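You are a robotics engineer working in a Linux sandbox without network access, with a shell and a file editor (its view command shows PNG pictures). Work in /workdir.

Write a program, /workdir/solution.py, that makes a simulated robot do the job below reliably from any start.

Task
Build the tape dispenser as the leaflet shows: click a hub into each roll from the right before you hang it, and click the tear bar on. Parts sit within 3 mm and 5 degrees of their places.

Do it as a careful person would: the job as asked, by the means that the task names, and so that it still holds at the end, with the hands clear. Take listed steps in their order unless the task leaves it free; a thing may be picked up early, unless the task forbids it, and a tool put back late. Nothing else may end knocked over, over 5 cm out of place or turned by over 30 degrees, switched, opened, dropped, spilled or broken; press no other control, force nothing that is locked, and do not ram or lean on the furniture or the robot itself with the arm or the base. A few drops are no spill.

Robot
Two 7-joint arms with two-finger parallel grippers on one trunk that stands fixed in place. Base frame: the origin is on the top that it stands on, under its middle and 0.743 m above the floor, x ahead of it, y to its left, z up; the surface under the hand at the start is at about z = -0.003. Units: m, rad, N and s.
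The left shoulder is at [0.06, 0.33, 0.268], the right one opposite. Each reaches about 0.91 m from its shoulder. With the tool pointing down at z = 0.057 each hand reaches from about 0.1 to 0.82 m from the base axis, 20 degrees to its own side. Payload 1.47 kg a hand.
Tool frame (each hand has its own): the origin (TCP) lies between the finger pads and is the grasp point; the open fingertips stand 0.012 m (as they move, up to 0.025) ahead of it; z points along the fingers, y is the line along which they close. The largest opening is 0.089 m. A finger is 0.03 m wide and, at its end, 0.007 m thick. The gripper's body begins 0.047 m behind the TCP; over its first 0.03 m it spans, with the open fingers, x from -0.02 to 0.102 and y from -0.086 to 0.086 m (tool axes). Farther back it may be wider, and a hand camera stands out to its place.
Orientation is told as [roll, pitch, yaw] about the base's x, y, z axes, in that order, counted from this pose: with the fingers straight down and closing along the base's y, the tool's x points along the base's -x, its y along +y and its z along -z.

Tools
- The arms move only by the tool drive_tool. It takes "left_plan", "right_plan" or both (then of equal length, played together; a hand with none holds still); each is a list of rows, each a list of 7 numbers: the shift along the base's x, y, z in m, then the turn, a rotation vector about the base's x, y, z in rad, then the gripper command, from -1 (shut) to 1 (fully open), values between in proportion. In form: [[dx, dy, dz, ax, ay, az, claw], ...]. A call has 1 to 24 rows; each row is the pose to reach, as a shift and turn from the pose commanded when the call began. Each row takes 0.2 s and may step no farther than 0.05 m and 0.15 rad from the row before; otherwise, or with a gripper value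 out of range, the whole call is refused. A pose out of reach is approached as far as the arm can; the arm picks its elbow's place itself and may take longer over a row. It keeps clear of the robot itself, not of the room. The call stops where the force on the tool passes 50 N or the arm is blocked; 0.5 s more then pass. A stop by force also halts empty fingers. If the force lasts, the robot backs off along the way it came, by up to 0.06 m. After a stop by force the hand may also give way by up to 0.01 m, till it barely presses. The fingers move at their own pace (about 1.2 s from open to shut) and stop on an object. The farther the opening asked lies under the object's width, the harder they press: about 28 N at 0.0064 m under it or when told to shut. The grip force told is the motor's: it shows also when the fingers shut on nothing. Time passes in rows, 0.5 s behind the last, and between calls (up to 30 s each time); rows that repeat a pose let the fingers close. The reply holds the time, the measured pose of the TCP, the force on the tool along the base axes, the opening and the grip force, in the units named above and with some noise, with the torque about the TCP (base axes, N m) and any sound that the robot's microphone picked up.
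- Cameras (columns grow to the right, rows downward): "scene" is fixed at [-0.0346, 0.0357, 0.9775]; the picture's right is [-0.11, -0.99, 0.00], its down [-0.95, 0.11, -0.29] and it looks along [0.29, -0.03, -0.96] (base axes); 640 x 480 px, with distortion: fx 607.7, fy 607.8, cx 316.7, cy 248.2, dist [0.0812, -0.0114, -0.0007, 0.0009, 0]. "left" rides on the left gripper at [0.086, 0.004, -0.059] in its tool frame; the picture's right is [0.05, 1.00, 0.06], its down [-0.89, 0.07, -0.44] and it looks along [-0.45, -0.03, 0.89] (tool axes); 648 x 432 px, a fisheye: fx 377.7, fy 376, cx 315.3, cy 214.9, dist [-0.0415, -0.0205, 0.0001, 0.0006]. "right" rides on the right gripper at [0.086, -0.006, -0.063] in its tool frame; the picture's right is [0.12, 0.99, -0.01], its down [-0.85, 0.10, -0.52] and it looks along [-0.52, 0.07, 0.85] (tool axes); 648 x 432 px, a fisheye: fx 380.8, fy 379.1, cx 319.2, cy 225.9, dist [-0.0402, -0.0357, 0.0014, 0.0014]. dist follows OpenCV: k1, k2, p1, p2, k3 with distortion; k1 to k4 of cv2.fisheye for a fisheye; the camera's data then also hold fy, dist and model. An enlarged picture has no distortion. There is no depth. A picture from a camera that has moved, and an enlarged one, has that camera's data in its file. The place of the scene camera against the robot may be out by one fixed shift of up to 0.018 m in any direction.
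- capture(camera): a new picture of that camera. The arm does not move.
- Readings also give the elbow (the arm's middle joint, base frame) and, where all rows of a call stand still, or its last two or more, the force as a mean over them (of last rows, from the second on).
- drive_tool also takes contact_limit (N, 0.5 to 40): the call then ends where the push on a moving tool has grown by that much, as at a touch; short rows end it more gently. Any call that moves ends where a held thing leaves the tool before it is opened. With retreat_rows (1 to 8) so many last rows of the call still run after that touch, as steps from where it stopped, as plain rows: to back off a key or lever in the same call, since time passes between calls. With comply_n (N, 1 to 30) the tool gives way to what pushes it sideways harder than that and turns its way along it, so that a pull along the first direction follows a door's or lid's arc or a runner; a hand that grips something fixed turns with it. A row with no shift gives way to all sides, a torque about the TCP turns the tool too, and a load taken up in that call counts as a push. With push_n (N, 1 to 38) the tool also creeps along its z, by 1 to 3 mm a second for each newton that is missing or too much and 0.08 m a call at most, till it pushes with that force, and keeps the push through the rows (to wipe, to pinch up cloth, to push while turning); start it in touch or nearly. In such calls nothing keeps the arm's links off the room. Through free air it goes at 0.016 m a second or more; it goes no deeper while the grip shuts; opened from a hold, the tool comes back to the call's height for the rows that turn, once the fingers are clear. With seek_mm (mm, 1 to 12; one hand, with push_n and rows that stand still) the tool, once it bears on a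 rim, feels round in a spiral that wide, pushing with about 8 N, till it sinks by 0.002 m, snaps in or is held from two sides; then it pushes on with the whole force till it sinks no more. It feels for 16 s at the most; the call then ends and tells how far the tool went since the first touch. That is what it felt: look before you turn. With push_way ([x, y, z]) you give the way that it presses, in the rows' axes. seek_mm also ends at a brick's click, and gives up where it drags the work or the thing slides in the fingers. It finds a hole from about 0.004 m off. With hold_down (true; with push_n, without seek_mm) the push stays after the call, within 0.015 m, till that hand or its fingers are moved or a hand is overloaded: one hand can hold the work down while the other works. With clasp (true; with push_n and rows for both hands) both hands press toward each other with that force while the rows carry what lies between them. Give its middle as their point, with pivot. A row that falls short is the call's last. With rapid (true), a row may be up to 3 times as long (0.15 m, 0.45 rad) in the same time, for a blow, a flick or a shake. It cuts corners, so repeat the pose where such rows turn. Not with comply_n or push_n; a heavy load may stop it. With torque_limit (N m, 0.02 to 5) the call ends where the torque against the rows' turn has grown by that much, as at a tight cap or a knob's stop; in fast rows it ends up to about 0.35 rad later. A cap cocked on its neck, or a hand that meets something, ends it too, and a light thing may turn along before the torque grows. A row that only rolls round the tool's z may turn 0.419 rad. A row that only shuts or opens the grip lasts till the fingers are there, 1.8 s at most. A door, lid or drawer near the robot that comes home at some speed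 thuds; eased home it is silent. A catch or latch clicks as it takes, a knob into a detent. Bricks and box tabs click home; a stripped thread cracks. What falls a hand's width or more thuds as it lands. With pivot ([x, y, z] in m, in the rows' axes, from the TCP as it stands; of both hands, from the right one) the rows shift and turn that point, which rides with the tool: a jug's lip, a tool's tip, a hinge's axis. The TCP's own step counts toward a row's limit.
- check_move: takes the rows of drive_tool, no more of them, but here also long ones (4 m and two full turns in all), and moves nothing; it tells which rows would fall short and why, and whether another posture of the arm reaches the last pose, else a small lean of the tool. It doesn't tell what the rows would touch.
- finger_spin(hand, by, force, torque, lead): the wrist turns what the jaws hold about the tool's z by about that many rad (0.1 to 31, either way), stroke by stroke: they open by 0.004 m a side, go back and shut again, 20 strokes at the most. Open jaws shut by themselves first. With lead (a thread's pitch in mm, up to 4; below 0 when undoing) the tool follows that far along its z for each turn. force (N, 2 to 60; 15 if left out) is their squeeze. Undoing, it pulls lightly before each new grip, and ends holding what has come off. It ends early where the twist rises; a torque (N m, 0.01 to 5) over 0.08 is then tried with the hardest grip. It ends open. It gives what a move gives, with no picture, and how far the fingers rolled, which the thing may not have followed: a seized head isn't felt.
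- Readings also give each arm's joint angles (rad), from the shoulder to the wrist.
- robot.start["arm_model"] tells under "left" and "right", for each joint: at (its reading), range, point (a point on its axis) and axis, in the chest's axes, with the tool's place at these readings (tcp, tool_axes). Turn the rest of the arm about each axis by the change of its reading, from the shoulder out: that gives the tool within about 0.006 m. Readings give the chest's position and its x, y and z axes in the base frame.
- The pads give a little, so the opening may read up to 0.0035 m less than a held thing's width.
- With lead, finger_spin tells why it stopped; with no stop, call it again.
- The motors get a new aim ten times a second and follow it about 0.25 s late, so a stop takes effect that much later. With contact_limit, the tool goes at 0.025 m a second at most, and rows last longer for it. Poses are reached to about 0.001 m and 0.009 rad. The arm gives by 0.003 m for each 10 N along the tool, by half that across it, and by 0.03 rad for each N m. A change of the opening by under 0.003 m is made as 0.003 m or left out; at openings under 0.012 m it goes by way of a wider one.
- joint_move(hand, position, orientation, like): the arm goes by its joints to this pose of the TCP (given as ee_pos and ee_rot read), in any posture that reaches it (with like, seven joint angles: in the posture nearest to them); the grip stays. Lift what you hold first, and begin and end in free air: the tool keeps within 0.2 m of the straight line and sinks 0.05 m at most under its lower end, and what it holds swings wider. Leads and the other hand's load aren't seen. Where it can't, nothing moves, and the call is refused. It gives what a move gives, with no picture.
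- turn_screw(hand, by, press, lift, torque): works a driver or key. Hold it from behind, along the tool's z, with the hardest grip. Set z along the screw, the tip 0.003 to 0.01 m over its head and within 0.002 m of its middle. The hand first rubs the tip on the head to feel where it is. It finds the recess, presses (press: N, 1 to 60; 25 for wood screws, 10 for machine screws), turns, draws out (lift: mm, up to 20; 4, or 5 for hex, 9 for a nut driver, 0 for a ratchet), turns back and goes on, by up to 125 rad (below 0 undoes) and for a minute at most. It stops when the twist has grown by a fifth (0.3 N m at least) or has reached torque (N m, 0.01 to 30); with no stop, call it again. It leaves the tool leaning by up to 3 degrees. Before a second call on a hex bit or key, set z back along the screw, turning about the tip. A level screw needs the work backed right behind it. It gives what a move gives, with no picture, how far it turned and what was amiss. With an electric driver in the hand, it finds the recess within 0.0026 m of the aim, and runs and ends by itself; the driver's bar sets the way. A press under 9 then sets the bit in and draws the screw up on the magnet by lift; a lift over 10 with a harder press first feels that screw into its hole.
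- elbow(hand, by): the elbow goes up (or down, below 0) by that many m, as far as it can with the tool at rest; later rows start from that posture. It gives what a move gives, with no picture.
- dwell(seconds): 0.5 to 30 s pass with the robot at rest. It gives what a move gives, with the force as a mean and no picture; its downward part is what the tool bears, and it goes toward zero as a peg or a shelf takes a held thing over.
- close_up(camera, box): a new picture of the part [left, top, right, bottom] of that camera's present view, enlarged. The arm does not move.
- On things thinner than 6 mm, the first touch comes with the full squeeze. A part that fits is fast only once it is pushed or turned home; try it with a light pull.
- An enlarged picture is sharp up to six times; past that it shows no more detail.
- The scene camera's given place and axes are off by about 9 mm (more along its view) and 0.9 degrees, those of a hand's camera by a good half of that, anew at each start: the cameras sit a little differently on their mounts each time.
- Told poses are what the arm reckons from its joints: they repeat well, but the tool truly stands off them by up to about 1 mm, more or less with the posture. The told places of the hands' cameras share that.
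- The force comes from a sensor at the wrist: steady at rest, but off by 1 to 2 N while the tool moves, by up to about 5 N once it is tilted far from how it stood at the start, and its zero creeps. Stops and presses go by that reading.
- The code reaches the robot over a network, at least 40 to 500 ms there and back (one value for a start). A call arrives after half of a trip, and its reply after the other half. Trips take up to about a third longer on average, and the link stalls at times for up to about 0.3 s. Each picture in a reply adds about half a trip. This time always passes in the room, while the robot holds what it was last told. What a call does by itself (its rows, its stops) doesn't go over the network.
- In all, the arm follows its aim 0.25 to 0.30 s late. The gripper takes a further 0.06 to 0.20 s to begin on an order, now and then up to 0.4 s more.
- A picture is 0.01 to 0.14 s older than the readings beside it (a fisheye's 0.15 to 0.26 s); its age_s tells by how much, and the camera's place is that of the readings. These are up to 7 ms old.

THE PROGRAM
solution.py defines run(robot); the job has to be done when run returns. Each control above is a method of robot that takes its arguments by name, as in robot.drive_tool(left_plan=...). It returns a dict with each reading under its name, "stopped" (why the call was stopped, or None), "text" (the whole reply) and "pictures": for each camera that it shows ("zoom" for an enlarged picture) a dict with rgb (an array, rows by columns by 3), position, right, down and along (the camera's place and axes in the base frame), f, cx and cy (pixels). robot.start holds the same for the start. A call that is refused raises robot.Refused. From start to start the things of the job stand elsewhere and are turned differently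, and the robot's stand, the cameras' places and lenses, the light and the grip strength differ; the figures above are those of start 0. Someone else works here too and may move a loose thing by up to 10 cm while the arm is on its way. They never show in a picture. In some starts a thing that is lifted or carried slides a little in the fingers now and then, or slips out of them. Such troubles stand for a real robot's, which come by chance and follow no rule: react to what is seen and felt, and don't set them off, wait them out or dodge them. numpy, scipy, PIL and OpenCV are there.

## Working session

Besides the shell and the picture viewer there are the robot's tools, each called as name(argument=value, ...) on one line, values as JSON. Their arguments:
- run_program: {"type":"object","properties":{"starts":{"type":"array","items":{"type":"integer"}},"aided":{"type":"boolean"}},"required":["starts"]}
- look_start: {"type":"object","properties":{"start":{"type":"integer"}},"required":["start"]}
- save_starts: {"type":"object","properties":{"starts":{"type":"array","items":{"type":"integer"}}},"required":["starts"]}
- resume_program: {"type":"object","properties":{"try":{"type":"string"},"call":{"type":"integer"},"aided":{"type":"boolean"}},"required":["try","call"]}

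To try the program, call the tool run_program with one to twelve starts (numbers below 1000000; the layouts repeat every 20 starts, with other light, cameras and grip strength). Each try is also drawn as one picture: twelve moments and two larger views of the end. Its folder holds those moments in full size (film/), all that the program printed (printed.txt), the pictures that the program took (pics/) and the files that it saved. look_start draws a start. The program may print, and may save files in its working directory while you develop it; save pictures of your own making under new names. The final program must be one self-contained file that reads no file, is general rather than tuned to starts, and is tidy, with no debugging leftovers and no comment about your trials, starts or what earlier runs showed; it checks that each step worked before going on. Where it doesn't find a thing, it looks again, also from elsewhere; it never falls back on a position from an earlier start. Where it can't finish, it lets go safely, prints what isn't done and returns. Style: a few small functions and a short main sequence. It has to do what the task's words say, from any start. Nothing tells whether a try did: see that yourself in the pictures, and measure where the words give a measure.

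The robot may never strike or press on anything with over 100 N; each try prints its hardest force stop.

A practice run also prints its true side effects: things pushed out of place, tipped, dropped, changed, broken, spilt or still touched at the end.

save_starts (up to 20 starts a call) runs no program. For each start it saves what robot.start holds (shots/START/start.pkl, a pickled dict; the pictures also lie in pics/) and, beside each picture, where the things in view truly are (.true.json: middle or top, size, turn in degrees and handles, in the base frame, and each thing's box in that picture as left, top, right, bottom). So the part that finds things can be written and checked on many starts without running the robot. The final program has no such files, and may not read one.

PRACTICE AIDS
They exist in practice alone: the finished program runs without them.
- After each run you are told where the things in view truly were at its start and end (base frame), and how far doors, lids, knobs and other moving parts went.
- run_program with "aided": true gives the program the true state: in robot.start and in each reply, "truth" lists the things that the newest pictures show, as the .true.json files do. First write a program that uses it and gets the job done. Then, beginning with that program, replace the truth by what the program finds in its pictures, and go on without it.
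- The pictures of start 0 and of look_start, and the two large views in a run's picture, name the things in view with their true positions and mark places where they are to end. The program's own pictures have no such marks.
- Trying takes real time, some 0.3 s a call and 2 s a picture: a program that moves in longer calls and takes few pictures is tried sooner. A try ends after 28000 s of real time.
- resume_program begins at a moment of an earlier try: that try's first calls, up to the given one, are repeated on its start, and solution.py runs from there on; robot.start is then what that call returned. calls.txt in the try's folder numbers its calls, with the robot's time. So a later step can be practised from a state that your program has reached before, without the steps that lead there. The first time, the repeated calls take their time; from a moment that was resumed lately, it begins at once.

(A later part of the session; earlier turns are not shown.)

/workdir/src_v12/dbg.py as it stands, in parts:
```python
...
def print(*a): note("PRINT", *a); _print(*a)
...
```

run_program(starts=[701,703,707,709,711,712,713,714,717,718])

```text
start 701: the program ran to its end; ended at 1089 s after 555 calls; force stops 0; side effects: none; picture: runs/054_start701/film.png
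truly, at the start (base frame, m): tape dispenser base middle [0.191, -0.132, 0.018], turned 164.0 degrees; side plate middle [0.392, 0.197, 0.038], turned 83.0 degrees; side plate middle [0.385, 0.123, 0.038], turned 69.0 degrees; side plate middle [0.388, 0.075, 0.038], turned 83.0 degrees; side plate middle [0.389, 0.043, 0.038], turned 83.0 degrees; guide roller middle [0.306, 0.13, 0.016], turned 173.0 degrees; yellow reflective tape roll middle [0.214, -0.323, 0.04], turned -3.0 degrees; silver reflective tape roll middle [0.333, -0.331, 0.04], turned -4.0 degrees; tear bar middle [0.258, 0.136, 0.014], turned 69.0 degrees; tape hub middle [0.327, -0.438, 0.027], turned -4.0 degrees; tape hub middle [0.209, -0.431, 0.027], turned -4.0 degrees; dispenser parts tray middle [0.332, 0.127, 0.006], turned -97.0 degrees; tape dispenser leaflet middle [0.552, -0.162, 0.126], turned -93.0 degrees; reflective tape tray middle [0.271, -0.383, 0.012], turned -94.0 degrees; small orange t-shirt middle [0.522, 0.413, 0.029], its own corners (two of the hem, then the upper outer ends) [[0.492, 0.408, -0.001], [0.517, 0.396, -0.001], [0.575, 0.32, -0.002], [0.522, 0.514, -0.001]], the middle of its top edge [0.568, 0.436, -0.001], 20% lying open; ironing tub middle [0.435, 0.426, 0.035], turned -98.0 degrees
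truly, at the end (base frame, m): tape dispenser base middle [0.191, -0.133, 0.018], turned 164.0 degrees; side plate middle [0.159, -0.164, 0.039], turned 164.0 degrees; side plate middle [0.244, -0.188, 0.039], turned 164.0 degrees; side plate middle [0.117, -0.153, 0.039], turned -16.0 degrees; side plate middle [0.203, -0.176, 0.039], turned 164.0 degrees; guide roller middle [0.201, -0.101, 0.034], turned -106.0 degrees; yellow reflective tape roll middle [0.225, -0.183, 0.063], turned -106.0 degrees; silver reflective tape roll middle [0.141, -0.159, 0.063], turned -107.0 degrees; tear bar middle [0.211, -0.061, 0.027], turned 164.0 degrees; tape hub middle [0.223, -0.182, 0.063], turned -106.0 degrees; tape hub middle [0.138, -0.158, 0.063], turned 74.0 degrees; reflective tape tray middle [0.271, -0.383, 0.012], turned -94.0 degrees; dispenser parts tray middle [0.331, 0.127, 0.006], turned -97.0 degrees; tape dispenser leaflet middle [0.552, -0.162, 0.126], turned -93.0 degrees; small orange t-shirt middle [0.353, 0.45, 0.029], its own corners (two of the hem, then the upper outer ends) [[0.269, 0.446, 0.0], [0.339, 0.455, -0.001], [0.384, 0.34, -0.002], [0.306, 0.531, -0.002]], the middle of its top edge [0.426, 0.413, 0.002], 20% lying open; ironing tub middle [0.435, 0.426, 0.035], turned -98.0 degrees
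Setback: the side plate does not go into its place.
Setback: the side plate does not go into its place.
Setback: the hub does not click in from this side.
The tape dispenser is built.

start 703: the program ran to its end; ended at 876 s after 437 calls; force stops 0; side effects: none; picture: runs/054_start703/film.png
truly, at the start (base frame, m): tape dispenser base middle [0.252, 0.049, 0.015], turned -84.0 degrees; side plate middle [0.498, 0.304, 0.033], turned 71.0 degrees; side plate middle [0.479, 0.281, 0.033], turned 59.0 degrees; side plate middle [0.468, 0.215, 0.033], turned 71.0 degrees; side plate middle [0.453, 0.171, 0.033], turned 71.0 degrees; guide roller middle [0.395, 0.265, 0.013], turned 161.0 degrees; silver reflective tape roll middle [0.334, -0.187, 0.036], turned 173.0 degrees; yellow reflective tape roll middle [0.226, -0.174, 0.036], turned 172.0 degrees; tear bar middle [0.347, 0.292, 0.012], turned 83.0 degrees; tape hub middle [0.322, -0.285, 0.023], turned 173.0 degrees; tape hub middle [0.213, -0.271, 0.023], turned 173.0 degrees; dispenser parts tray middle [0.418, 0.257, 0.005], turned -109.0 degrees; tape dispenser leaflet middle [0.603, 0.008, 0.125], turned -104.0 degrees; reflective tape tray middle [0.273, -0.231, 0.009], turned -97.0 degrees; small orange t-shirt middle [0.457, 0.578, 0.028], its own corners (two of the hem, then the upper outer ends) [[0.373, 0.585, -0.001], [0.444, 0.585, -0.002], [0.474, 0.466, -0.003], [0.42, 0.664, -0.003]], the middle of its top edge [0.524, 0.533, 0.001], 20% lying open; ironing tub middle [0.535, 0.545, 0.031], turned -105.0 degrees
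truly, at the end (base frame, m): tape dispenser base middle [0.252, 0.049, 0.015], turned -84.0 degrees; side plate middle [0.294, -0.007, 0.034], turned 96.0 degrees; side plate middle [0.29, 0.032, 0.034], turned 96.0 degrees; side plate middle [0.281, 0.113, 0.034], turned -84.0 degrees; side plate middle [0.286, 0.073, 0.034], turned 96.0 degrees; guide roller middle [0.222, 0.046, 0.03], turned 6.0 degrees; silver reflective tape roll middle [0.284, 0.095, 0.056], turned 4.0 degrees; yellow reflective tape roll middle [0.292, 0.014, 0.056], turned -174.0 degrees; tear bar middle [0.184, 0.043, 0.023], turned 96.0 degrees; tape hub middle [0.284, 0.093, 0.056], turned -174.0 degrees; tape hub middle [0.292, 0.012, 0.056], turned 6.0 degrees; reflective tape tray middle [0.273, -0.231, 0.009], turned -97.0 degrees; dispenser parts tray middle [0.418, 0.257, 0.005], turned -109.0 degrees; tape dispenser leaflet middle [0.603, 0.008, 0.125], turned -104.0 degrees; small orange t-shirt middle [0.457, 0.578, 0.028], its own corners (two of the hem, then the upper outer ends) [[0.373, 0.585, -0.001], [0.444, 0.585, -0.002], [0.474, 0.466, -0.003], [0.42, 0.664, -0.003]], the middle of its top edge [0.524, 0.533, 0.001], 20% lying open
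Setback: the hub does not click in from this side.
The tape dispenser is built.

start 707: the program ran to its end; ended at 971 s after 425 calls; force stops 0; side effects: none; picture: runs/054_start707/film.png
truly, at the start (base frame, m): tape dispenser base middle [0.271, -0.007, 0.021], turned 148.0 degrees; side plate middle [0.462, 0.283, 0.041], turned 78.0 degrees; side plate middle [0.45, 0.255, 0.041], turned 65.0 degrees; side plate middle [0.441, 0.182, 0.041], turned 78.0 degrees; side plate middle [0.429, 0.16, 0.041], turned 75.0 degrees; guide roller middle [0.356, 0.226, 0.019], turned 168.0 degrees; silver reflective tape roll middle [0.354, -0.219, 0.043], turned -5.0 degrees; yellow reflective tape roll middle [0.235, -0.209, 0.043], turned -5.0 degrees; tear bar middle [0.294, 0.211, 0.011], turned -113.0 degrees; tape hub middle [0.345, -0.327, 0.03], turned -5.0 degrees; tape hub middle [0.227, -0.317, 0.03], turned 175.0 degrees; tape dispenser leaflet middle [0.574, -0.063, 0.129], turned -100.0 degrees; dispenser parts tray middle [0.381, 0.221, 0.009], turned -102.0 degrees; reflective tape tray middle [0.29, -0.27, 0.014], turned -95.0 degrees; ironing tub middle [0.506, 0.527, 0.038], turned -102.0 degrees; small orange t-shirt middle [0.426, 0.556, 0.031], its own corners (two of the hem, then the upper outer ends) [[0.342, 0.558, 0.003], [0.412, 0.562, 0.002], [0.449, 0.445, 0.001], [0.385, 0.64, 0.001]], the middle of its top edge [0.496, 0.514, 0.005], 20% lying open
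truly, at the end (base frame, m): tape dispenser base middle [0.271, -0.007, 0.021], turned 148.0 degrees; side plate middle [0.231, -0.028, 0.042], turned 148.0 degrees; side plate middle [0.194, -0.006, 0.042], turned 148.0 degrees; side plate middle [0.269, -0.052, 0.042], turned 148.0 degrees; side plate middle [0.306, -0.075, 0.042], turned -32.0 degrees; guide roller middle [0.288, 0.022, 0.037], turned -122.0 degrees; silver reflective tape roll middle [0.29, -0.065, 0.066], turned 59.0 degrees; yellow reflective tape roll middle [0.215, -0.018, 0.066], turned 59.0 degrees; tear bar middle [0.311, 0.057, 0.029], turned -32.0 degrees; tape hub middle [0.288, -0.064, 0.066], turned 59.0 degrees; tape hub middle [0.212, -0.017, 0.066], turned -121.0 degrees; dispenser parts tray middle [0.381, 0.221, 0.009], turned -102.0 degrees; reflective tape tray middle [0.29, -0.27, 0.014], turned -95.0 degrees; tape dispenser leaflet middle [0.574, -0.063, 0.129], turned -100.0 degrees; ironing tub middle [0.506, 0.527, 0.038], turned -102.0 degrees; small orange t-shirt middle [0.426, 0.556, 0.031], its own corners (two of the hem, then the upper outer ends) [[0.342, 0.558, 0.003], [0.412, 0.562, 0.002], [0.449, 0.445, 0.001], [0.385, 0.64, 0.001]], the middle of its top edge [0.496, 0.514, 0.005], 20% lying open
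The tape dispenser is built.

start 709: the program ran to its end; ended at 1106 s after 542 calls; force stops 0; side effects: none; picture: runs/054_start709/film.png
truly, at the start (base frame, m): tape dispenser base middle [0.193, 0.109, 0.015], turned -149.0 degrees; side plate middle [0.493, 0.305, 0.034], turned 60.0 degrees; side plate middle [0.469, 0.241, 0.034], turned 61.0 degrees; side plate middle [0.444, 0.221, 0.034], turned 60.0 degrees; side plate middle [0.42, 0.179, 0.034], turned 60.0 degrees; guide roller middle [0.381, 0.286, 0.013], turned 150.0 degrees; silver reflective tape roll middle [0.227, -0.133, 0.036], turned -31.0 degrees; yellow reflective tape roll middle [0.13, -0.074, 0.036], turned -31.0 degrees; tear bar middle [0.339, 0.314, 0.011], turned -133.0 degrees; tape hub middle [0.175, -0.22, 0.023], turned -31.0 degrees; tape hub middle [0.079, -0.16, 0.023], turned -31.0 degrees; tape dispenser leaflet middle [0.532, -0.022, 0.124], turned -121.0 degrees; dispenser parts tray middle [0.402, 0.274, 0.004], turned -120.0 degrees; small orange t-shirt middle [0.545, 0.588, 0.027], its own corners (two of the hem, then the upper outer ends) [[0.466, 0.616, -0.002], [0.534, 0.598, -0.003], [0.532, 0.475, -0.004], [0.532, 0.68, -0.004]], the middle of its top edge [0.598, 0.526, 0.0], 20% lying open; ironing tub middle [0.612, 0.535, 0.028], turned -120.0 degrees; small orange t-shirt middle [0.687, 0.489, 0.026], its own corners (two of the hem, then the upper outer ends) [[0.657, 0.496, -0.003], [0.676, 0.476, -0.004], [0.701, 0.384, -0.004], [0.726, 0.583, -0.003]], the middle of its top edge [0.739, 0.493, -0.003], 21% lying open
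truly, at the end (base frame, m): tape dispenser base middle [0.193, 0.109, 0.015], turned -149.0 degrees; side plate middle [0.231, 0.089, 0.035], turned 31.0 degrees; side plate middle [0.194, 0.067, 0.035], turned 32.0 degrees; side plate middle [0.159, 0.045, 0.035], turned -149.0 degrees; side plate middle [0.266, 0.11, 0.035], turned 31.0 degrees; guide roller middle [0.177, 0.135, 0.03], turned 121.0 degrees; silver reflective tape roll middle [0.251, 0.101, 0.057], turned 121.0 degrees; yellow reflective tape roll middle [0.18, 0.057, 0.057], turned 121.0 degrees; tear bar middle [0.156, 0.17, 0.023], turned 31.0 degrees; tape hub middle [0.178, 0.056, 0.057], turned 121.0 degrees; tape hub middle [0.249, 0.1, 0.057], turned -59.0 degrees; dispenser parts tray middle [0.402, 0.274, 0.004], turned -120.0 degrees; reflective tape tray middle [0.149, -0.149, 0.009], turned -121.0 degrees; tape dispenser leaflet middle [0.532, -0.022, 0.124], turned -121.0 degrees; small orange t-shirt middle [0.545, 0.588, 0.027], its own corners (two of the hem, then the upper outer ends) [[0.466, 0.616, -0.002], [0.534, 0.598, -0.003], [0.532, 0.475, -0.004], [0.532, 0.68, -0.004]], the middle of its top edge [0.598, 0.526, 0.0], 20% lying open
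Setback: the tear bar is not between the fingers.
Setback: the tear bar is not where it was.
Setback: the silver roll has slid in the fingers.
The tape dispenser is built.

start 711: the program ran to its end; ended at 780 s after 394 calls; force stops 0; side effects: none; picture: runs/054_start711/film.png
truly, at the start (base frame, m): tape dispenser base middle [0.266, -0.099, 0.022], turned 10.0 degrees; side plate middle [0.371, 0.226, 0.042], turned 93.0 degrees; side plate middle [0.376, 0.199, 0.042], turned 91.0 degrees; side plate middle [0.367, 0.128, 0.042], turned 102.0 degrees; side plate middle [0.377, 0.097, 0.042], turned 91.0 degrees; guide roller middle [0.284, 0.172, 0.02], turned -179.0 degrees; silver reflective tape roll middle [0.431, -0.243, 0.044], turned -170.0 degrees; yellow reflective tape roll middle [0.313, -0.263, 0.044], turned 10.0 degrees; tear bar middle [0.234, 0.175, 0.018], turned 85.0 degrees; tape hub middle [0.449, -0.349, 0.031], turned -170.0 degrees; tape hub middle [0.333, -0.368, 0.031], turned -170.0 degrees; reflective tape tray middle [0.382, -0.308, 0.016], turned -80.0 degrees; dispenser parts tray middle [0.31, 0.172, 0.011], turned -89.0 degrees; tape dispenser leaflet middle [0.612, -0.011, 0.13], turned -83.0 degrees
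truly, at the end (base frame, m): tape dispenser base middle [0.266, -0.099, 0.022], turned 10.0 degrees; side plate middle [0.238, -0.065, 0.043], turned -170.0 degrees; side plate middle [0.196, -0.072, 0.043], turned -170.0 degrees; side plate middle [0.282, -0.057, 0.043], turned 10.0 degrees; side plate middle [0.324, -0.05, 0.043], turned 10.0 degrees; guide roller middle [0.272, -0.131, 0.038], turned 100.0 degrees; silver reflective tape roll middle [0.215, -0.068, 0.067], turned -80.0 degrees; yellow reflective tape roll middle [0.3, -0.054, 0.067], turned -80.0 degrees; tear bar middle [0.278, -0.172, 0.031], turned 10.0 degrees; tape hub middle [0.303, -0.053, 0.067], turned 100.0 degrees; tape hub middle [0.217, -0.068, 0.067], turned -81.0 degrees; reflective tape tray middle [0.382, -0.308, 0.016], turned -80.0 degrees; dispenser parts tray middle [0.31, 0.172, 0.011], turned -89.0 degrees; tape dispenser leaflet middle [0.612, -0.011, 0.13], turned -83.0 degrees
The tape dispenser is built.

start 712: the program ran to its end; ended at 1007 s after 537 calls; force stops 0; side effects: none; picture: runs/054_start712/film.png
truly, at the start (base frame, m): tape dispenser base middle [0.372, -0.022, 0.019], turned 2.0 degrees; side plate middle [0.372, 0.319, 0.04], turned 99.0 degrees; side plate middle [0.38, 0.266, 0.04], turned 99.0 degrees; side plate middle [0.391, 0.232, 0.04], turned 104.0 degrees; side plate middle [0.4, 0.19, 0.04], turned 103.0 degrees; guide roller middle [0.302, 0.224, 0.013], turned -178.0 degrees; silver reflective tape roll middle [0.448, -0.204, 0.043], turned -171.0 degrees; yellow reflective tape roll middle [0.327, -0.224, 0.043], turned -172.0 degrees; tear bar middle [0.223, 0.228, 0.01], turned -70.0 degrees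; tape hub middle [0.466, -0.315, 0.029], turned -171.0 degrees; tape hub middle [0.344, -0.335, 0.029], turned -171.0 degrees; tape dispenser leaflet middle [0.614, -0.014, 0.127], turned -81.0 degrees; reflective tape tray middle [0.396, -0.272, 0.013], turned -81.0 degrees; dispenser parts tray middle [0.315, 0.23, 0.008], turned -81.0 degrees; small orange t-shirt middle [0.404, 0.566, 0.029], its own corners (two of the hem, then the upper outer ends) [[0.377, 0.553, -0.001], [0.404, 0.548, -0.001], [0.482, 0.493, -0.001], [0.375, 0.663, -0.001]], the middle of its top edge [0.442, 0.602, 0.0], 20% lying open; ironing tub middle [0.317, 0.554, 0.032], turned -81.0 degrees
truly, at the end (base frame, m): tape dispenser base middle [0.372, -0.022, 0.019], turned 2.0 degrees; side plate middle [0.394, 0.019, 0.041], turned 3.0 degrees; side plate middle [0.348, 0.018, 0.041], turned -178.0 degrees; side plate middle [0.439, 0.021, 0.041], turned 2.0 degrees; side plate middle [0.303, 0.016, 0.041], turned -178.0 degrees; guide roller middle [0.373, -0.056, 0.036], turned 92.0 degrees; silver reflective tape roll middle [0.323, 0.016, 0.066], turned 92.0 degrees; yellow reflective tape roll middle [0.415, 0.02, 0.066], turned 92.0 degrees; tear bar middle [0.375, -0.099, 0.028], turned -178.0 degrees; tape hub middle [0.326, 0.016, 0.066], turned -88.0 degrees; tape hub middle [0.417, 0.02, 0.066], turned 92.0 degrees; reflective tape tray middle [0.396, -0.272, 0.013], turned -81.0 degrees; dispenser parts tray middle [0.315, 0.23, 0.008], turned -81.0 degrees; tape dispenser leaflet middle [0.614, -0.014, 0.127], turned -81.0 degrees; ironing tub middle [0.317, 0.554, 0.032], turned -81.0 degrees; small orange t-shirt middle [0.232, 0.552, 0.029], its own corners (two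 of the hem, then the upper outer ends) [[0.153, 0.523, 0.0], [0.217, 0.552, -0.001], [0.294, 0.456, -0.001], [0.164, 0.615, -0.001]], the middle of its top edge [0.312, 0.538, 0.003], 20% lying open
Setback: the hub is not in the hand as it should be.
Setback: the hub does not click in from this side.
Setback: the yellow roll has slid in the fingers.
The tape dispenser is built.

start 713: the program ran to its end; ended at 914 s after 399 calls; force stops 0; side effects: none; picture: runs/054_start713/film.png
truly, at the start (base frame, m): tape dispenser base middle [0.335, -0.002, 0.023], turned -95.0 degrees; side plate middle [0.485, 0.307, 0.043], turned 69.0 degrees; side plate middle [0.47, 0.239, 0.043], turned 85.0 degrees; side plate middle [0.45, 0.214, 0.043], turned 69.0 degrees; side plate middle [0.432, 0.167, 0.043], turned 69.0 degrees; guide roller middle [0.374, 0.269, 0.021], turned 159.0 degrees; silver reflective tape roll middle [0.389, -0.207, 0.045], turned 168.0 degrees; yellow reflective tape roll middle [0.275, -0.183, 0.045], turned 168.0 degrees; tear bar middle [0.324, 0.293, 0.02], turned -104.0 degrees; tape hub middle [0.367, -0.31, 0.032], turned -12.0 degrees; tape hub middle [0.253, -0.286, 0.032], turned -12.0 degrees; tape dispenser leaflet middle [0.605, -0.067, 0.132], turned -102.0 degrees; dispenser parts tray middle [0.398, 0.26, 0.012], turned -111.0 degrees; reflective tape tray middle [0.32, -0.249, 0.017], turned -102.0 degrees
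truly, at the end (base frame, m): tape dispenser base middle [0.335, -0.002, 0.023], turned -95.0 degrees; side plate middle [0.368, -0.069, 0.044], turned 85.0 degrees; side plate middle [0.371, -0.027, 0.044], turned -95.0 degrees; side plate middle [0.379, 0.059, 0.044], turned 85.0 degrees; side plate middle [0.375, 0.017, 0.044], turned -95.0 degrees; guide roller middle [0.304, 0.001, 0.039], turned -5.0 degrees; silver reflective tape roll middle [0.377, 0.041, 0.067], turned -5.0 degrees; yellow reflective tape roll middle [0.37, -0.046, 0.067], turned -6.0 degrees; tear bar middle [0.263, 0.004, 0.032], turned 85.0 degrees; tape hub middle [0.377, 0.038, 0.067], turned 175.0 degrees; tape hub middle [0.37, -0.048, 0.067], turned 175.0 degrees; reflective tape tray middle [0.32, -0.249, 0.017], turned -102.0 degrees; dispenser parts tray middle [0.398, 0.26, 0.012], turned -111.0 degrees; tape dispenser leaflet middle [0.605, -0.067, 0.132], turned -102.0 degrees
The tape dispenser is built.

start 714: the program ran to its end; ended at 786 s after 423 calls; force stops 0; side effects: none; picture: runs/054_start714/film.png
truly, at the start (base frame, m): tape dispenser base middle [0.35, -0.064, 0.019], turned -12.0 degrees; side plate middle [0.465, 0.241, 0.038], turned 96.0 degrees; side plate middle [0.448, 0.212, 0.038], turned 84.0 degrees; side plate middle [0.442, 0.164, 0.038], turned 84.0 degrees; side plate middle [0.424, 0.097, 0.038], turned 91.0 degrees; guide roller middle [0.366, 0.197, 0.013], turned 164.0 degrees; yellow reflective tape roll middle [0.24, -0.236, 0.04], turned -9.0 degrees; silver reflective tape roll middle [0.353, -0.254, 0.04], turned 171.0 degrees; tear bar middle [0.3, 0.204, 0.015], turned 84.0 degrees; tape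 hub middle [0.336, -0.355, 0.028], turned -10.0 degrees; tape hub middle [0.223, -0.336, 0.028], turned -9.0 degrees; dispenser parts tray middle [0.382, 0.195, 0.008], turned -96.0 degrees; tape dispenser leaflet middle [0.579, -0.118, 0.128], turned -100.0 degrees; reflective tape tray middle [0.288, -0.298, 0.013], turned -99.0 degrees
truly, at the end (base frame, m): tape dispenser base middle [0.35, -0.064, 0.019], turned -12.0 degrees; side plate middle [0.419, -0.041, 0.039], turned -12.0 degrees; side plate middle [0.337, -0.023, 0.039], turned 168.0 degrees; side plate middle [0.296, -0.015, 0.039], turned -12.0 degrees; side plate middle [0.379, -0.032, 0.039], turned 168.0 degrees; guide roller middle [0.343, -0.095, 0.034], turned 78.0 degrees; yellow reflective tape roll middle [0.315, -0.019, 0.062], turned -102.0 degrees; silver reflective tape roll middle [0.397, -0.036, 0.062], turned 78.0 degrees; tear bar middle [0.335, -0.133, 0.027], turned -12.0 degrees; tape hub middle [0.317, -0.019, 0.062], turned -102.0 degrees; tape hub middle [0.399, -0.037, 0.062], turned -102.0 degrees; dispenser parts tray middle [0.382, 0.195, 0.008], turned -96.0 degrees; reflective tape tray middle [0.288, -0.298, 0.013], turned -99.0 degrees; tape dispenser leaflet middle [0.579, -0.118, 0.128], turned -100.0 degrees; ironing tub middle [0.503, 0.498, 0.036], turned -103.0 degrees; small orange t-shirt middle [0.423, 0.528, 0.031], its own corners (two of the hem, then the upper outer ends) [[0.339, 0.531, 0.002], [0.41, 0.535, 0.001], [0.445, 0.417, 0.001], [0.383, 0.613, 0.001]], the middle of its top edge [0.492, 0.486, 0.005], 20% lying open
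The tape dispenser is built.

start 717: the program ran to its end; ended at 1126 s after 496 calls; force stops 0; side effects: none; picture: runs/054_start717/film.png
truly, at the start (base frame, m): tape dispenser base middle [0.216, 0.017, 0.015], turned 83.0 degrees; side plate middle [0.45, 0.326, 0.034], turned -95.0 degrees; side plate middle [0.449, 0.257, 0.034], turned 71.0 degrees; side plate middle [0.44, 0.229, 0.034], turned 84.0 degrees; side plate middle [0.435, 0.208, 0.034], turned 85.0 degrees; guide roller middle [0.355, 0.262, 0.013], turned -6.0 degrees; silver reflective tape roll middle [0.347, -0.203, 0.036], turned 173.0 degrees; yellow reflective tape roll middle [0.233, -0.189, 0.036], turned -7.0 degrees; tear bar middle [0.288, 0.273, 0.012], turned 78.0 degrees; tape hub middle [0.334, -0.305, 0.024], turned -7.0 degrees; tape hub middle [0.222, -0.292, 0.024], turned -7.0 degrees; tape dispenser leaflet middle [0.586, -0.127, 0.124], turned -98.0 degrees; dispenser parts tray middle [0.379, 0.259, 0.004], turned -96.0 degrees; reflective tape tray middle [0.284, -0.249, 0.009], turned -97.0 degrees; small orange t-shirt middle [0.421, 0.569, 0.027], its own corners (two of the hem, then the upper outer ends) [[0.337, 0.569, -0.002], [0.407, 0.575, -0.003], [0.446, 0.458, -0.003], [0.378, 0.652, -0.003]], the middle of its top edge [0.491, 0.529, 0.001], 20% lying open; ironing tub middle [0.501, 0.542, 0.034], turned -101.0 degrees
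truly, at the end (base frame, m): tape dispenser base middle [0.216, 0.017, 0.015], turned 83.0 degrees; side plate middle [0.172, -0.041, 0.035], turned -97.0 degrees; side plate middle [0.177, 0.0, 0.035], turned 83.0 degrees; side plate middle [0.187, 0.083, 0.035], turned 83.0 degrees; side plate middle [0.182, 0.042, 0.035], turned -97.0 degrees; guide roller middle [0.247, 0.013, 0.031], turned 173.0 degrees; silver reflective tape roll middle [0.174, -0.023, 0.058], turned 173.0 degrees; yellow reflective tape roll middle [0.184, 0.059, 0.058], turned 173.0 degrees; tear bar middle [0.287, 0.008, 0.023], turned -97.0 degrees; tape hub middle [0.174, -0.021, 0.058], turned -7.0 degrees; tape hub middle [0.184, 0.062, 0.058], turned -7.0 degrees; reflective tape tray middle [0.284, -0.249, 0.009], turned -97.0 degrees; dispenser parts tray middle [0.379, 0.26, 0.004], turned -96.0 degrees; tape dispenser leaflet middle [0.586, -0.127, 0.124], turned -98.0 degrees; small orange t-shirt middle [0.421, 0.569, 0.027], its own corners (two of the hem, then the upper outer ends) [[0.337, 0.569, -0.002], [0.407, 0.575, -0.003], [0.446, 0.458, -0.003], [0.378, 0.652, -0.003]], the middle of its top edge [0.491, 0.529, 0.001], 20% lying open
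Setback: the left hand did not arrive: out of reach.
Setback: the left hand did not arrive: stopped in row 5 (left hand): the held thing left the tool; the commanded pose is now the measured one.
The tape dispenser is built.

start 718: the program ran to its end; ended at 796 s after 398 calls; force stops 0; side effects: none; picture: runs/054_start718/film.png
truly, at the start (base frame, m): tape dispenser base middle [0.304, -0.052, 0.018], turned -81.0 degrees; side plate middle [0.346, 0.326, 0.039], turned -83.0 degrees; side plate middle [0.362, 0.23, 0.039], turned 92.0 degrees; side plate middle [0.37, 0.196, 0.039], turned -80.0 degrees; side plate middle [0.378, 0.166, 0.039], turned 103.0 degrees; guide roller middle [0.269, 0.204, 0.016], turned -169.0 degrees; silver reflective tape roll middle [0.408, -0.241, 0.042], turned -177.0 degrees; yellow reflective tape roll middle [0.284, -0.248, 0.042], turned -177.0 degrees; tear bar middle [0.209, 0.195, 0.014], turned 103.0 degrees; tape hub middle [0.414, -0.354, 0.028], turned -177.0 degrees; tape hub middle [0.289, -0.361, 0.028], turned -177.0 degrees; reflective tape tray middle [0.348, -0.304, 0.012], turned -87.0 degrees; tape dispenser leaflet middle [0.585, 0.001, 0.125], turned -86.0 degrees; dispenser parts tray middle [0.296, 0.209, 0.006], turned -79.0 degrees
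truly, at the end (base frame, m): tape dispenser base middle [0.304, -0.052, 0.018], turned -81.0 degrees; side plate middle [0.348, -0.069, 0.04], turned -81.0 degrees; side plate middle [0.34, -0.023, 0.04], turned 99.0 degrees; side plate middle [0.355, -0.114, 0.04], turned -81.0 degrees; side plate middle [0.334, 0.022, 0.04], turned 99.0 degrees; guide roller middle [0.27, -0.058, 0.035], turned -171.0 degrees; silver reflective tape roll middle [0.337, 0.002, 0.066], turned -171.0 degrees; yellow reflective tape roll middle [0.351, -0.089, 0.065], turned 9.0 degrees; tear bar middle [0.226, -0.064, 0.028], turned 99.0 degrees; tape hub middle [0.338, -0.001, 0.066], turned -171.0 degrees; tape hub middle [0.351, -0.092, 0.065], turned 9.0 degrees; dispenser parts tray middle [0.296, 0.209, 0.006], turned -79.0 degrees; reflective tape tray middle [0.348, -0.304, 0.012], turned -87.0 degrees; tape dispenser leaflet middle [0.585, 0.001, 0.125], turned -86.0 degrees; small orange t-shirt middle [0.23, 0.529, 0.028], its own corners (two of the hem, then the upper outer ends) [[0.15, 0.505, -0.001], [0.215, 0.531, -0.002], [0.287, 0.431, -0.002], [0.165, 0.596, -0.002]], the middle of its top edge [0.309, 0.511, 0.002], 20% lying open; ironing tub middle [0.315, 0.527, 0.033], turned -84.0 degrees
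Setback: the left hand did not arrive: out of reach.
The tape dispenser is built.
```

```bash
cd /workdir && python3 - <<'E'
import numpy as np
# base; 4 plates; roller; bar; 2 rolls; 2 hubs  (x,y,z mm, turn)
D={701:"191,-133,18,164;159,-164,39,164;244,-188,39,164;117,-153,39,-16;203,-176,39,164;201,-101,34,-106;211,-61,27,164;225,-183,63,-106;141,-159,63,-107;223,-182,63,-106;138,-158,63,74",
703:"252,49,15,-84;294,-7,34,96;290,32,34,96;281,113,34,-84;286,73,34,96;222,46,30,6;184,43,23,96;284,95,56,4;292,14,56,-174;284,93,56,-174;292,12,56,6",
707:"271,-7,21,148;231,-28,42,148;194,-6,42,148;269,-52,42,148;306,-75,42,-32;288,22,37,-122;311,57,29,-32;290,-65,66,59;215,-18,66,59;288,-64,66,59;212,-17,66,-121",
709:"193,109,15,-149;231,89,35,31;194,67,35,32;159,45,35,-149;266,110,35,31;177,135,30,121;156,170,23,31;251,101,57,121;180,57,57,121;178,56,57,121;249,100,57,-59",
711:"266,-99,22,10;238,-65,43,-170;196,-72,43,-170;282,-57,43,10;324,-50,43,10;272,-131,38,100;278,-172,31,10;215,-68,67,-80;300,-54,67,-80;303,-53,67,100;217,-68,67,-81",
712:"372,-22,19,2;394,19,41,3;348,18,41,-178;439,21,41,2;303,16,41,-178;373,-56,36,92;375,-99,28,-178;323,16,66,92;415,20,66,92;326,16,66,-88;417,20,66,92",
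713:"335,-2,23,-95;368,-69,44,85;371,-27,44,-95;379,59,44,85;375,17,44,-95;304,1,39,-5;263,4,32,85;377,41,67,-5;370,-46,67,-6;377,38,67,175;370,-48,67,175",
714:"350,-64,19,-12;419,-41,39,-12;337,-23,39,168;296,-15,39,-12;379,-32,39,168;343,-95,34,78;335,-133,27,-12;315,-19,62,-102;397,-36,62,78;317,-19,62,-102;399,-37,62,-102",
717:"216,17,15,83;172,-41,35,-97;177,0,35,83;187,83,35,83;182,42,35,-97;247,13,31,173;287,8,23,-97;174,-23,58,173;184,59,58,173;174,-21,58,-7;184,62,58,-7",
718:"304,-52,18,-81;348,-69,40,-81;340,-23,40,99;355,-114,40,-81;334,22,40,99;270,-58,35,-171;226,-64,28,99;337,2,66,-171;351,-89,65,9;338,-1,66,-171;351,-92,65,9"}
S=np.array([(x,38.2,27.5) for x in(-64.45,-22.15,22.15,64.45)]+[(0,-32.2,22.2),(0,-73.4,14.5),(-45.8,38.2,51),(40.8,38.2,51),(-43.3,38.2,51),(43.3,38.2,51)])-(0,0,6.5)
for n,s in D.items():
    A=np.array([[float(v) for v in p.split(',')] for p in s.split(';')]); a=np.radians(A[0,3])
    R=np.array([[np.cos(a),-np.sin(a),0],[np.sin(a),np.cos(a),0],[0,0,1]]); L=(A[1:,:3]-A[0,:3])@R
    for i,j in((0,4),(6,8),(8,10)): L[i:j]=L[i:j][L[i:j,0].argsort()]
    k=(L*S).sum()/(S*S).sum()
    print(n,'scale %.3f worst mm %.1f worst deg %d hub right of roll by'%(k,np.linalg.norm(L-k*S,axis=1).max(),abs((A[1:,3]-A[0,3]+45)%90-45).max()),(L[8:,0]-L[6:8,0]).round(1))
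E
md5sum solution.py runs/054_start718/solution.py
```

```text
701 scale 1.015 worst mm 1.2 worst deg 1 hub right of roll by [2.2 3.2]
703 scale 0.935 worst mm 1.3 worst deg 2 hub right of roll by [2. 2.]
707 scale 1.023 worst mm 1.2 worst deg 1 hub right of roll by [2.2 3.1]
709 scale 0.964 worst mm 2.0 worst deg 1 hub right of roll by [2.2 2.2]
711 scale 1.009 worst mm 1.6 worst deg 1 hub right of roll by [2.  3.1]
712 scale 1.054 worst mm 1.4 worst deg 1 hub right of roll by [3. 2.]
713 scale 0.997 worst mm 1.4 worst deg 1 hub right of roll by [3. 2.]
714 scale 0.968 worst mm 0.8 worst deg 0 hub right of roll by [2.  2.2]
717 scale 0.966 worst mm 1.6 worst deg 0 hub right of roll by [2. 3.]
718 scale 1.067 worst mm 1.6 worst deg 0 hub right of roll by [3.1 3. ]
e660147c0ab89fad5d42ee6dacb538bb  solution.py
e660147c0ab89fad5d42ee6dacb538bb  runs/054_start718/solution.py
```

View /workdir/runs/054_start717/film.png

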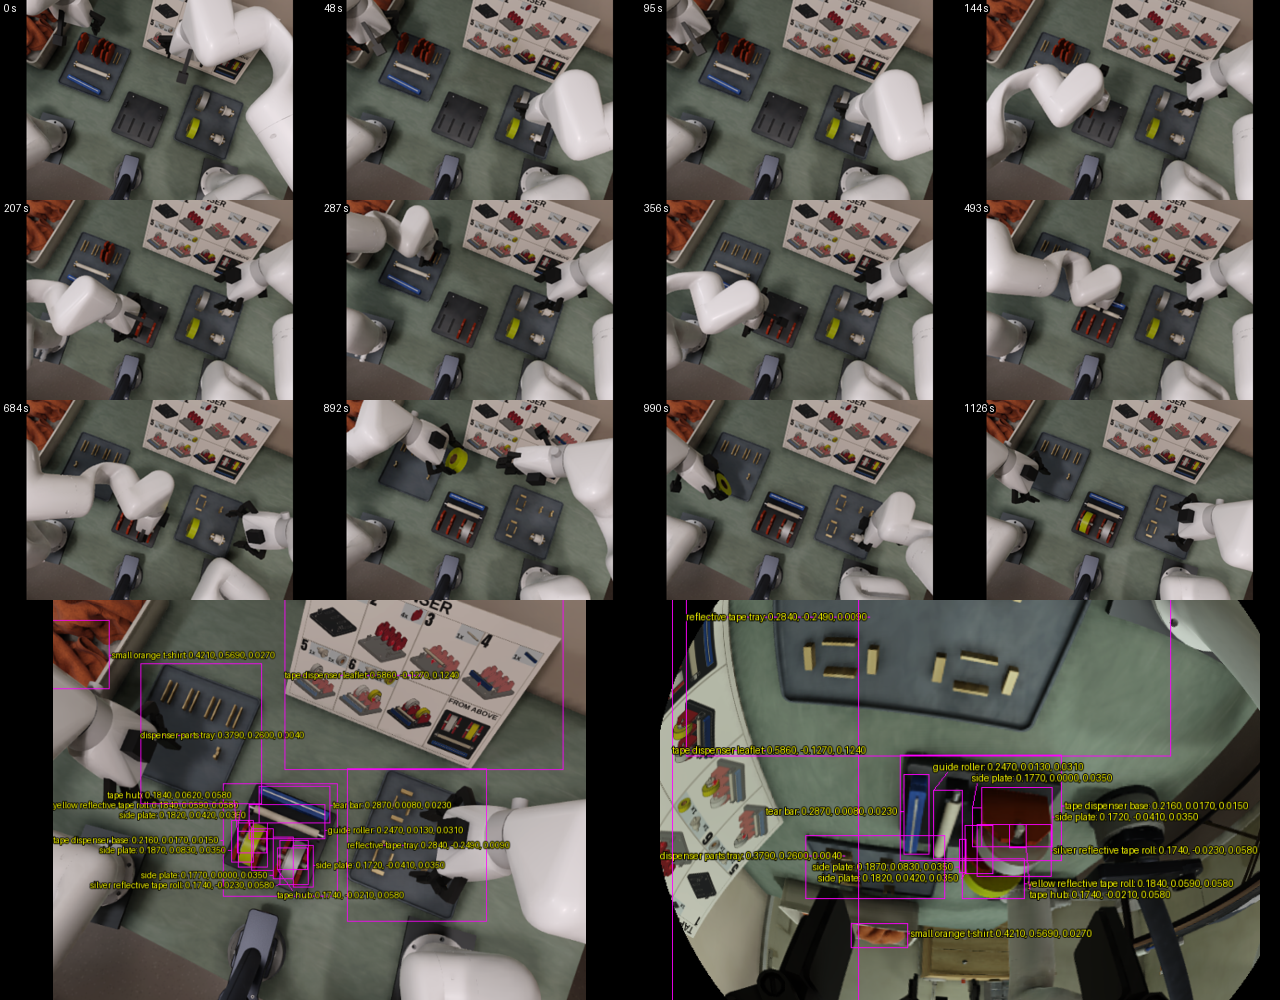

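```bash
cd /workdir && md5sum solution.py final_v12.py && python3 -m py_compile solution.py && wc -l solution.py && grep -nE "open\(|truth|pickle|imwrite|np\.save|np\.load" solution.py | head
```

```text
e660147c0ab89fad5d42ee6dacb538bb  solution.py
e660147c0ab89fad5d42ee6dacb538bb  final_v12.py
1738 solution.py
```

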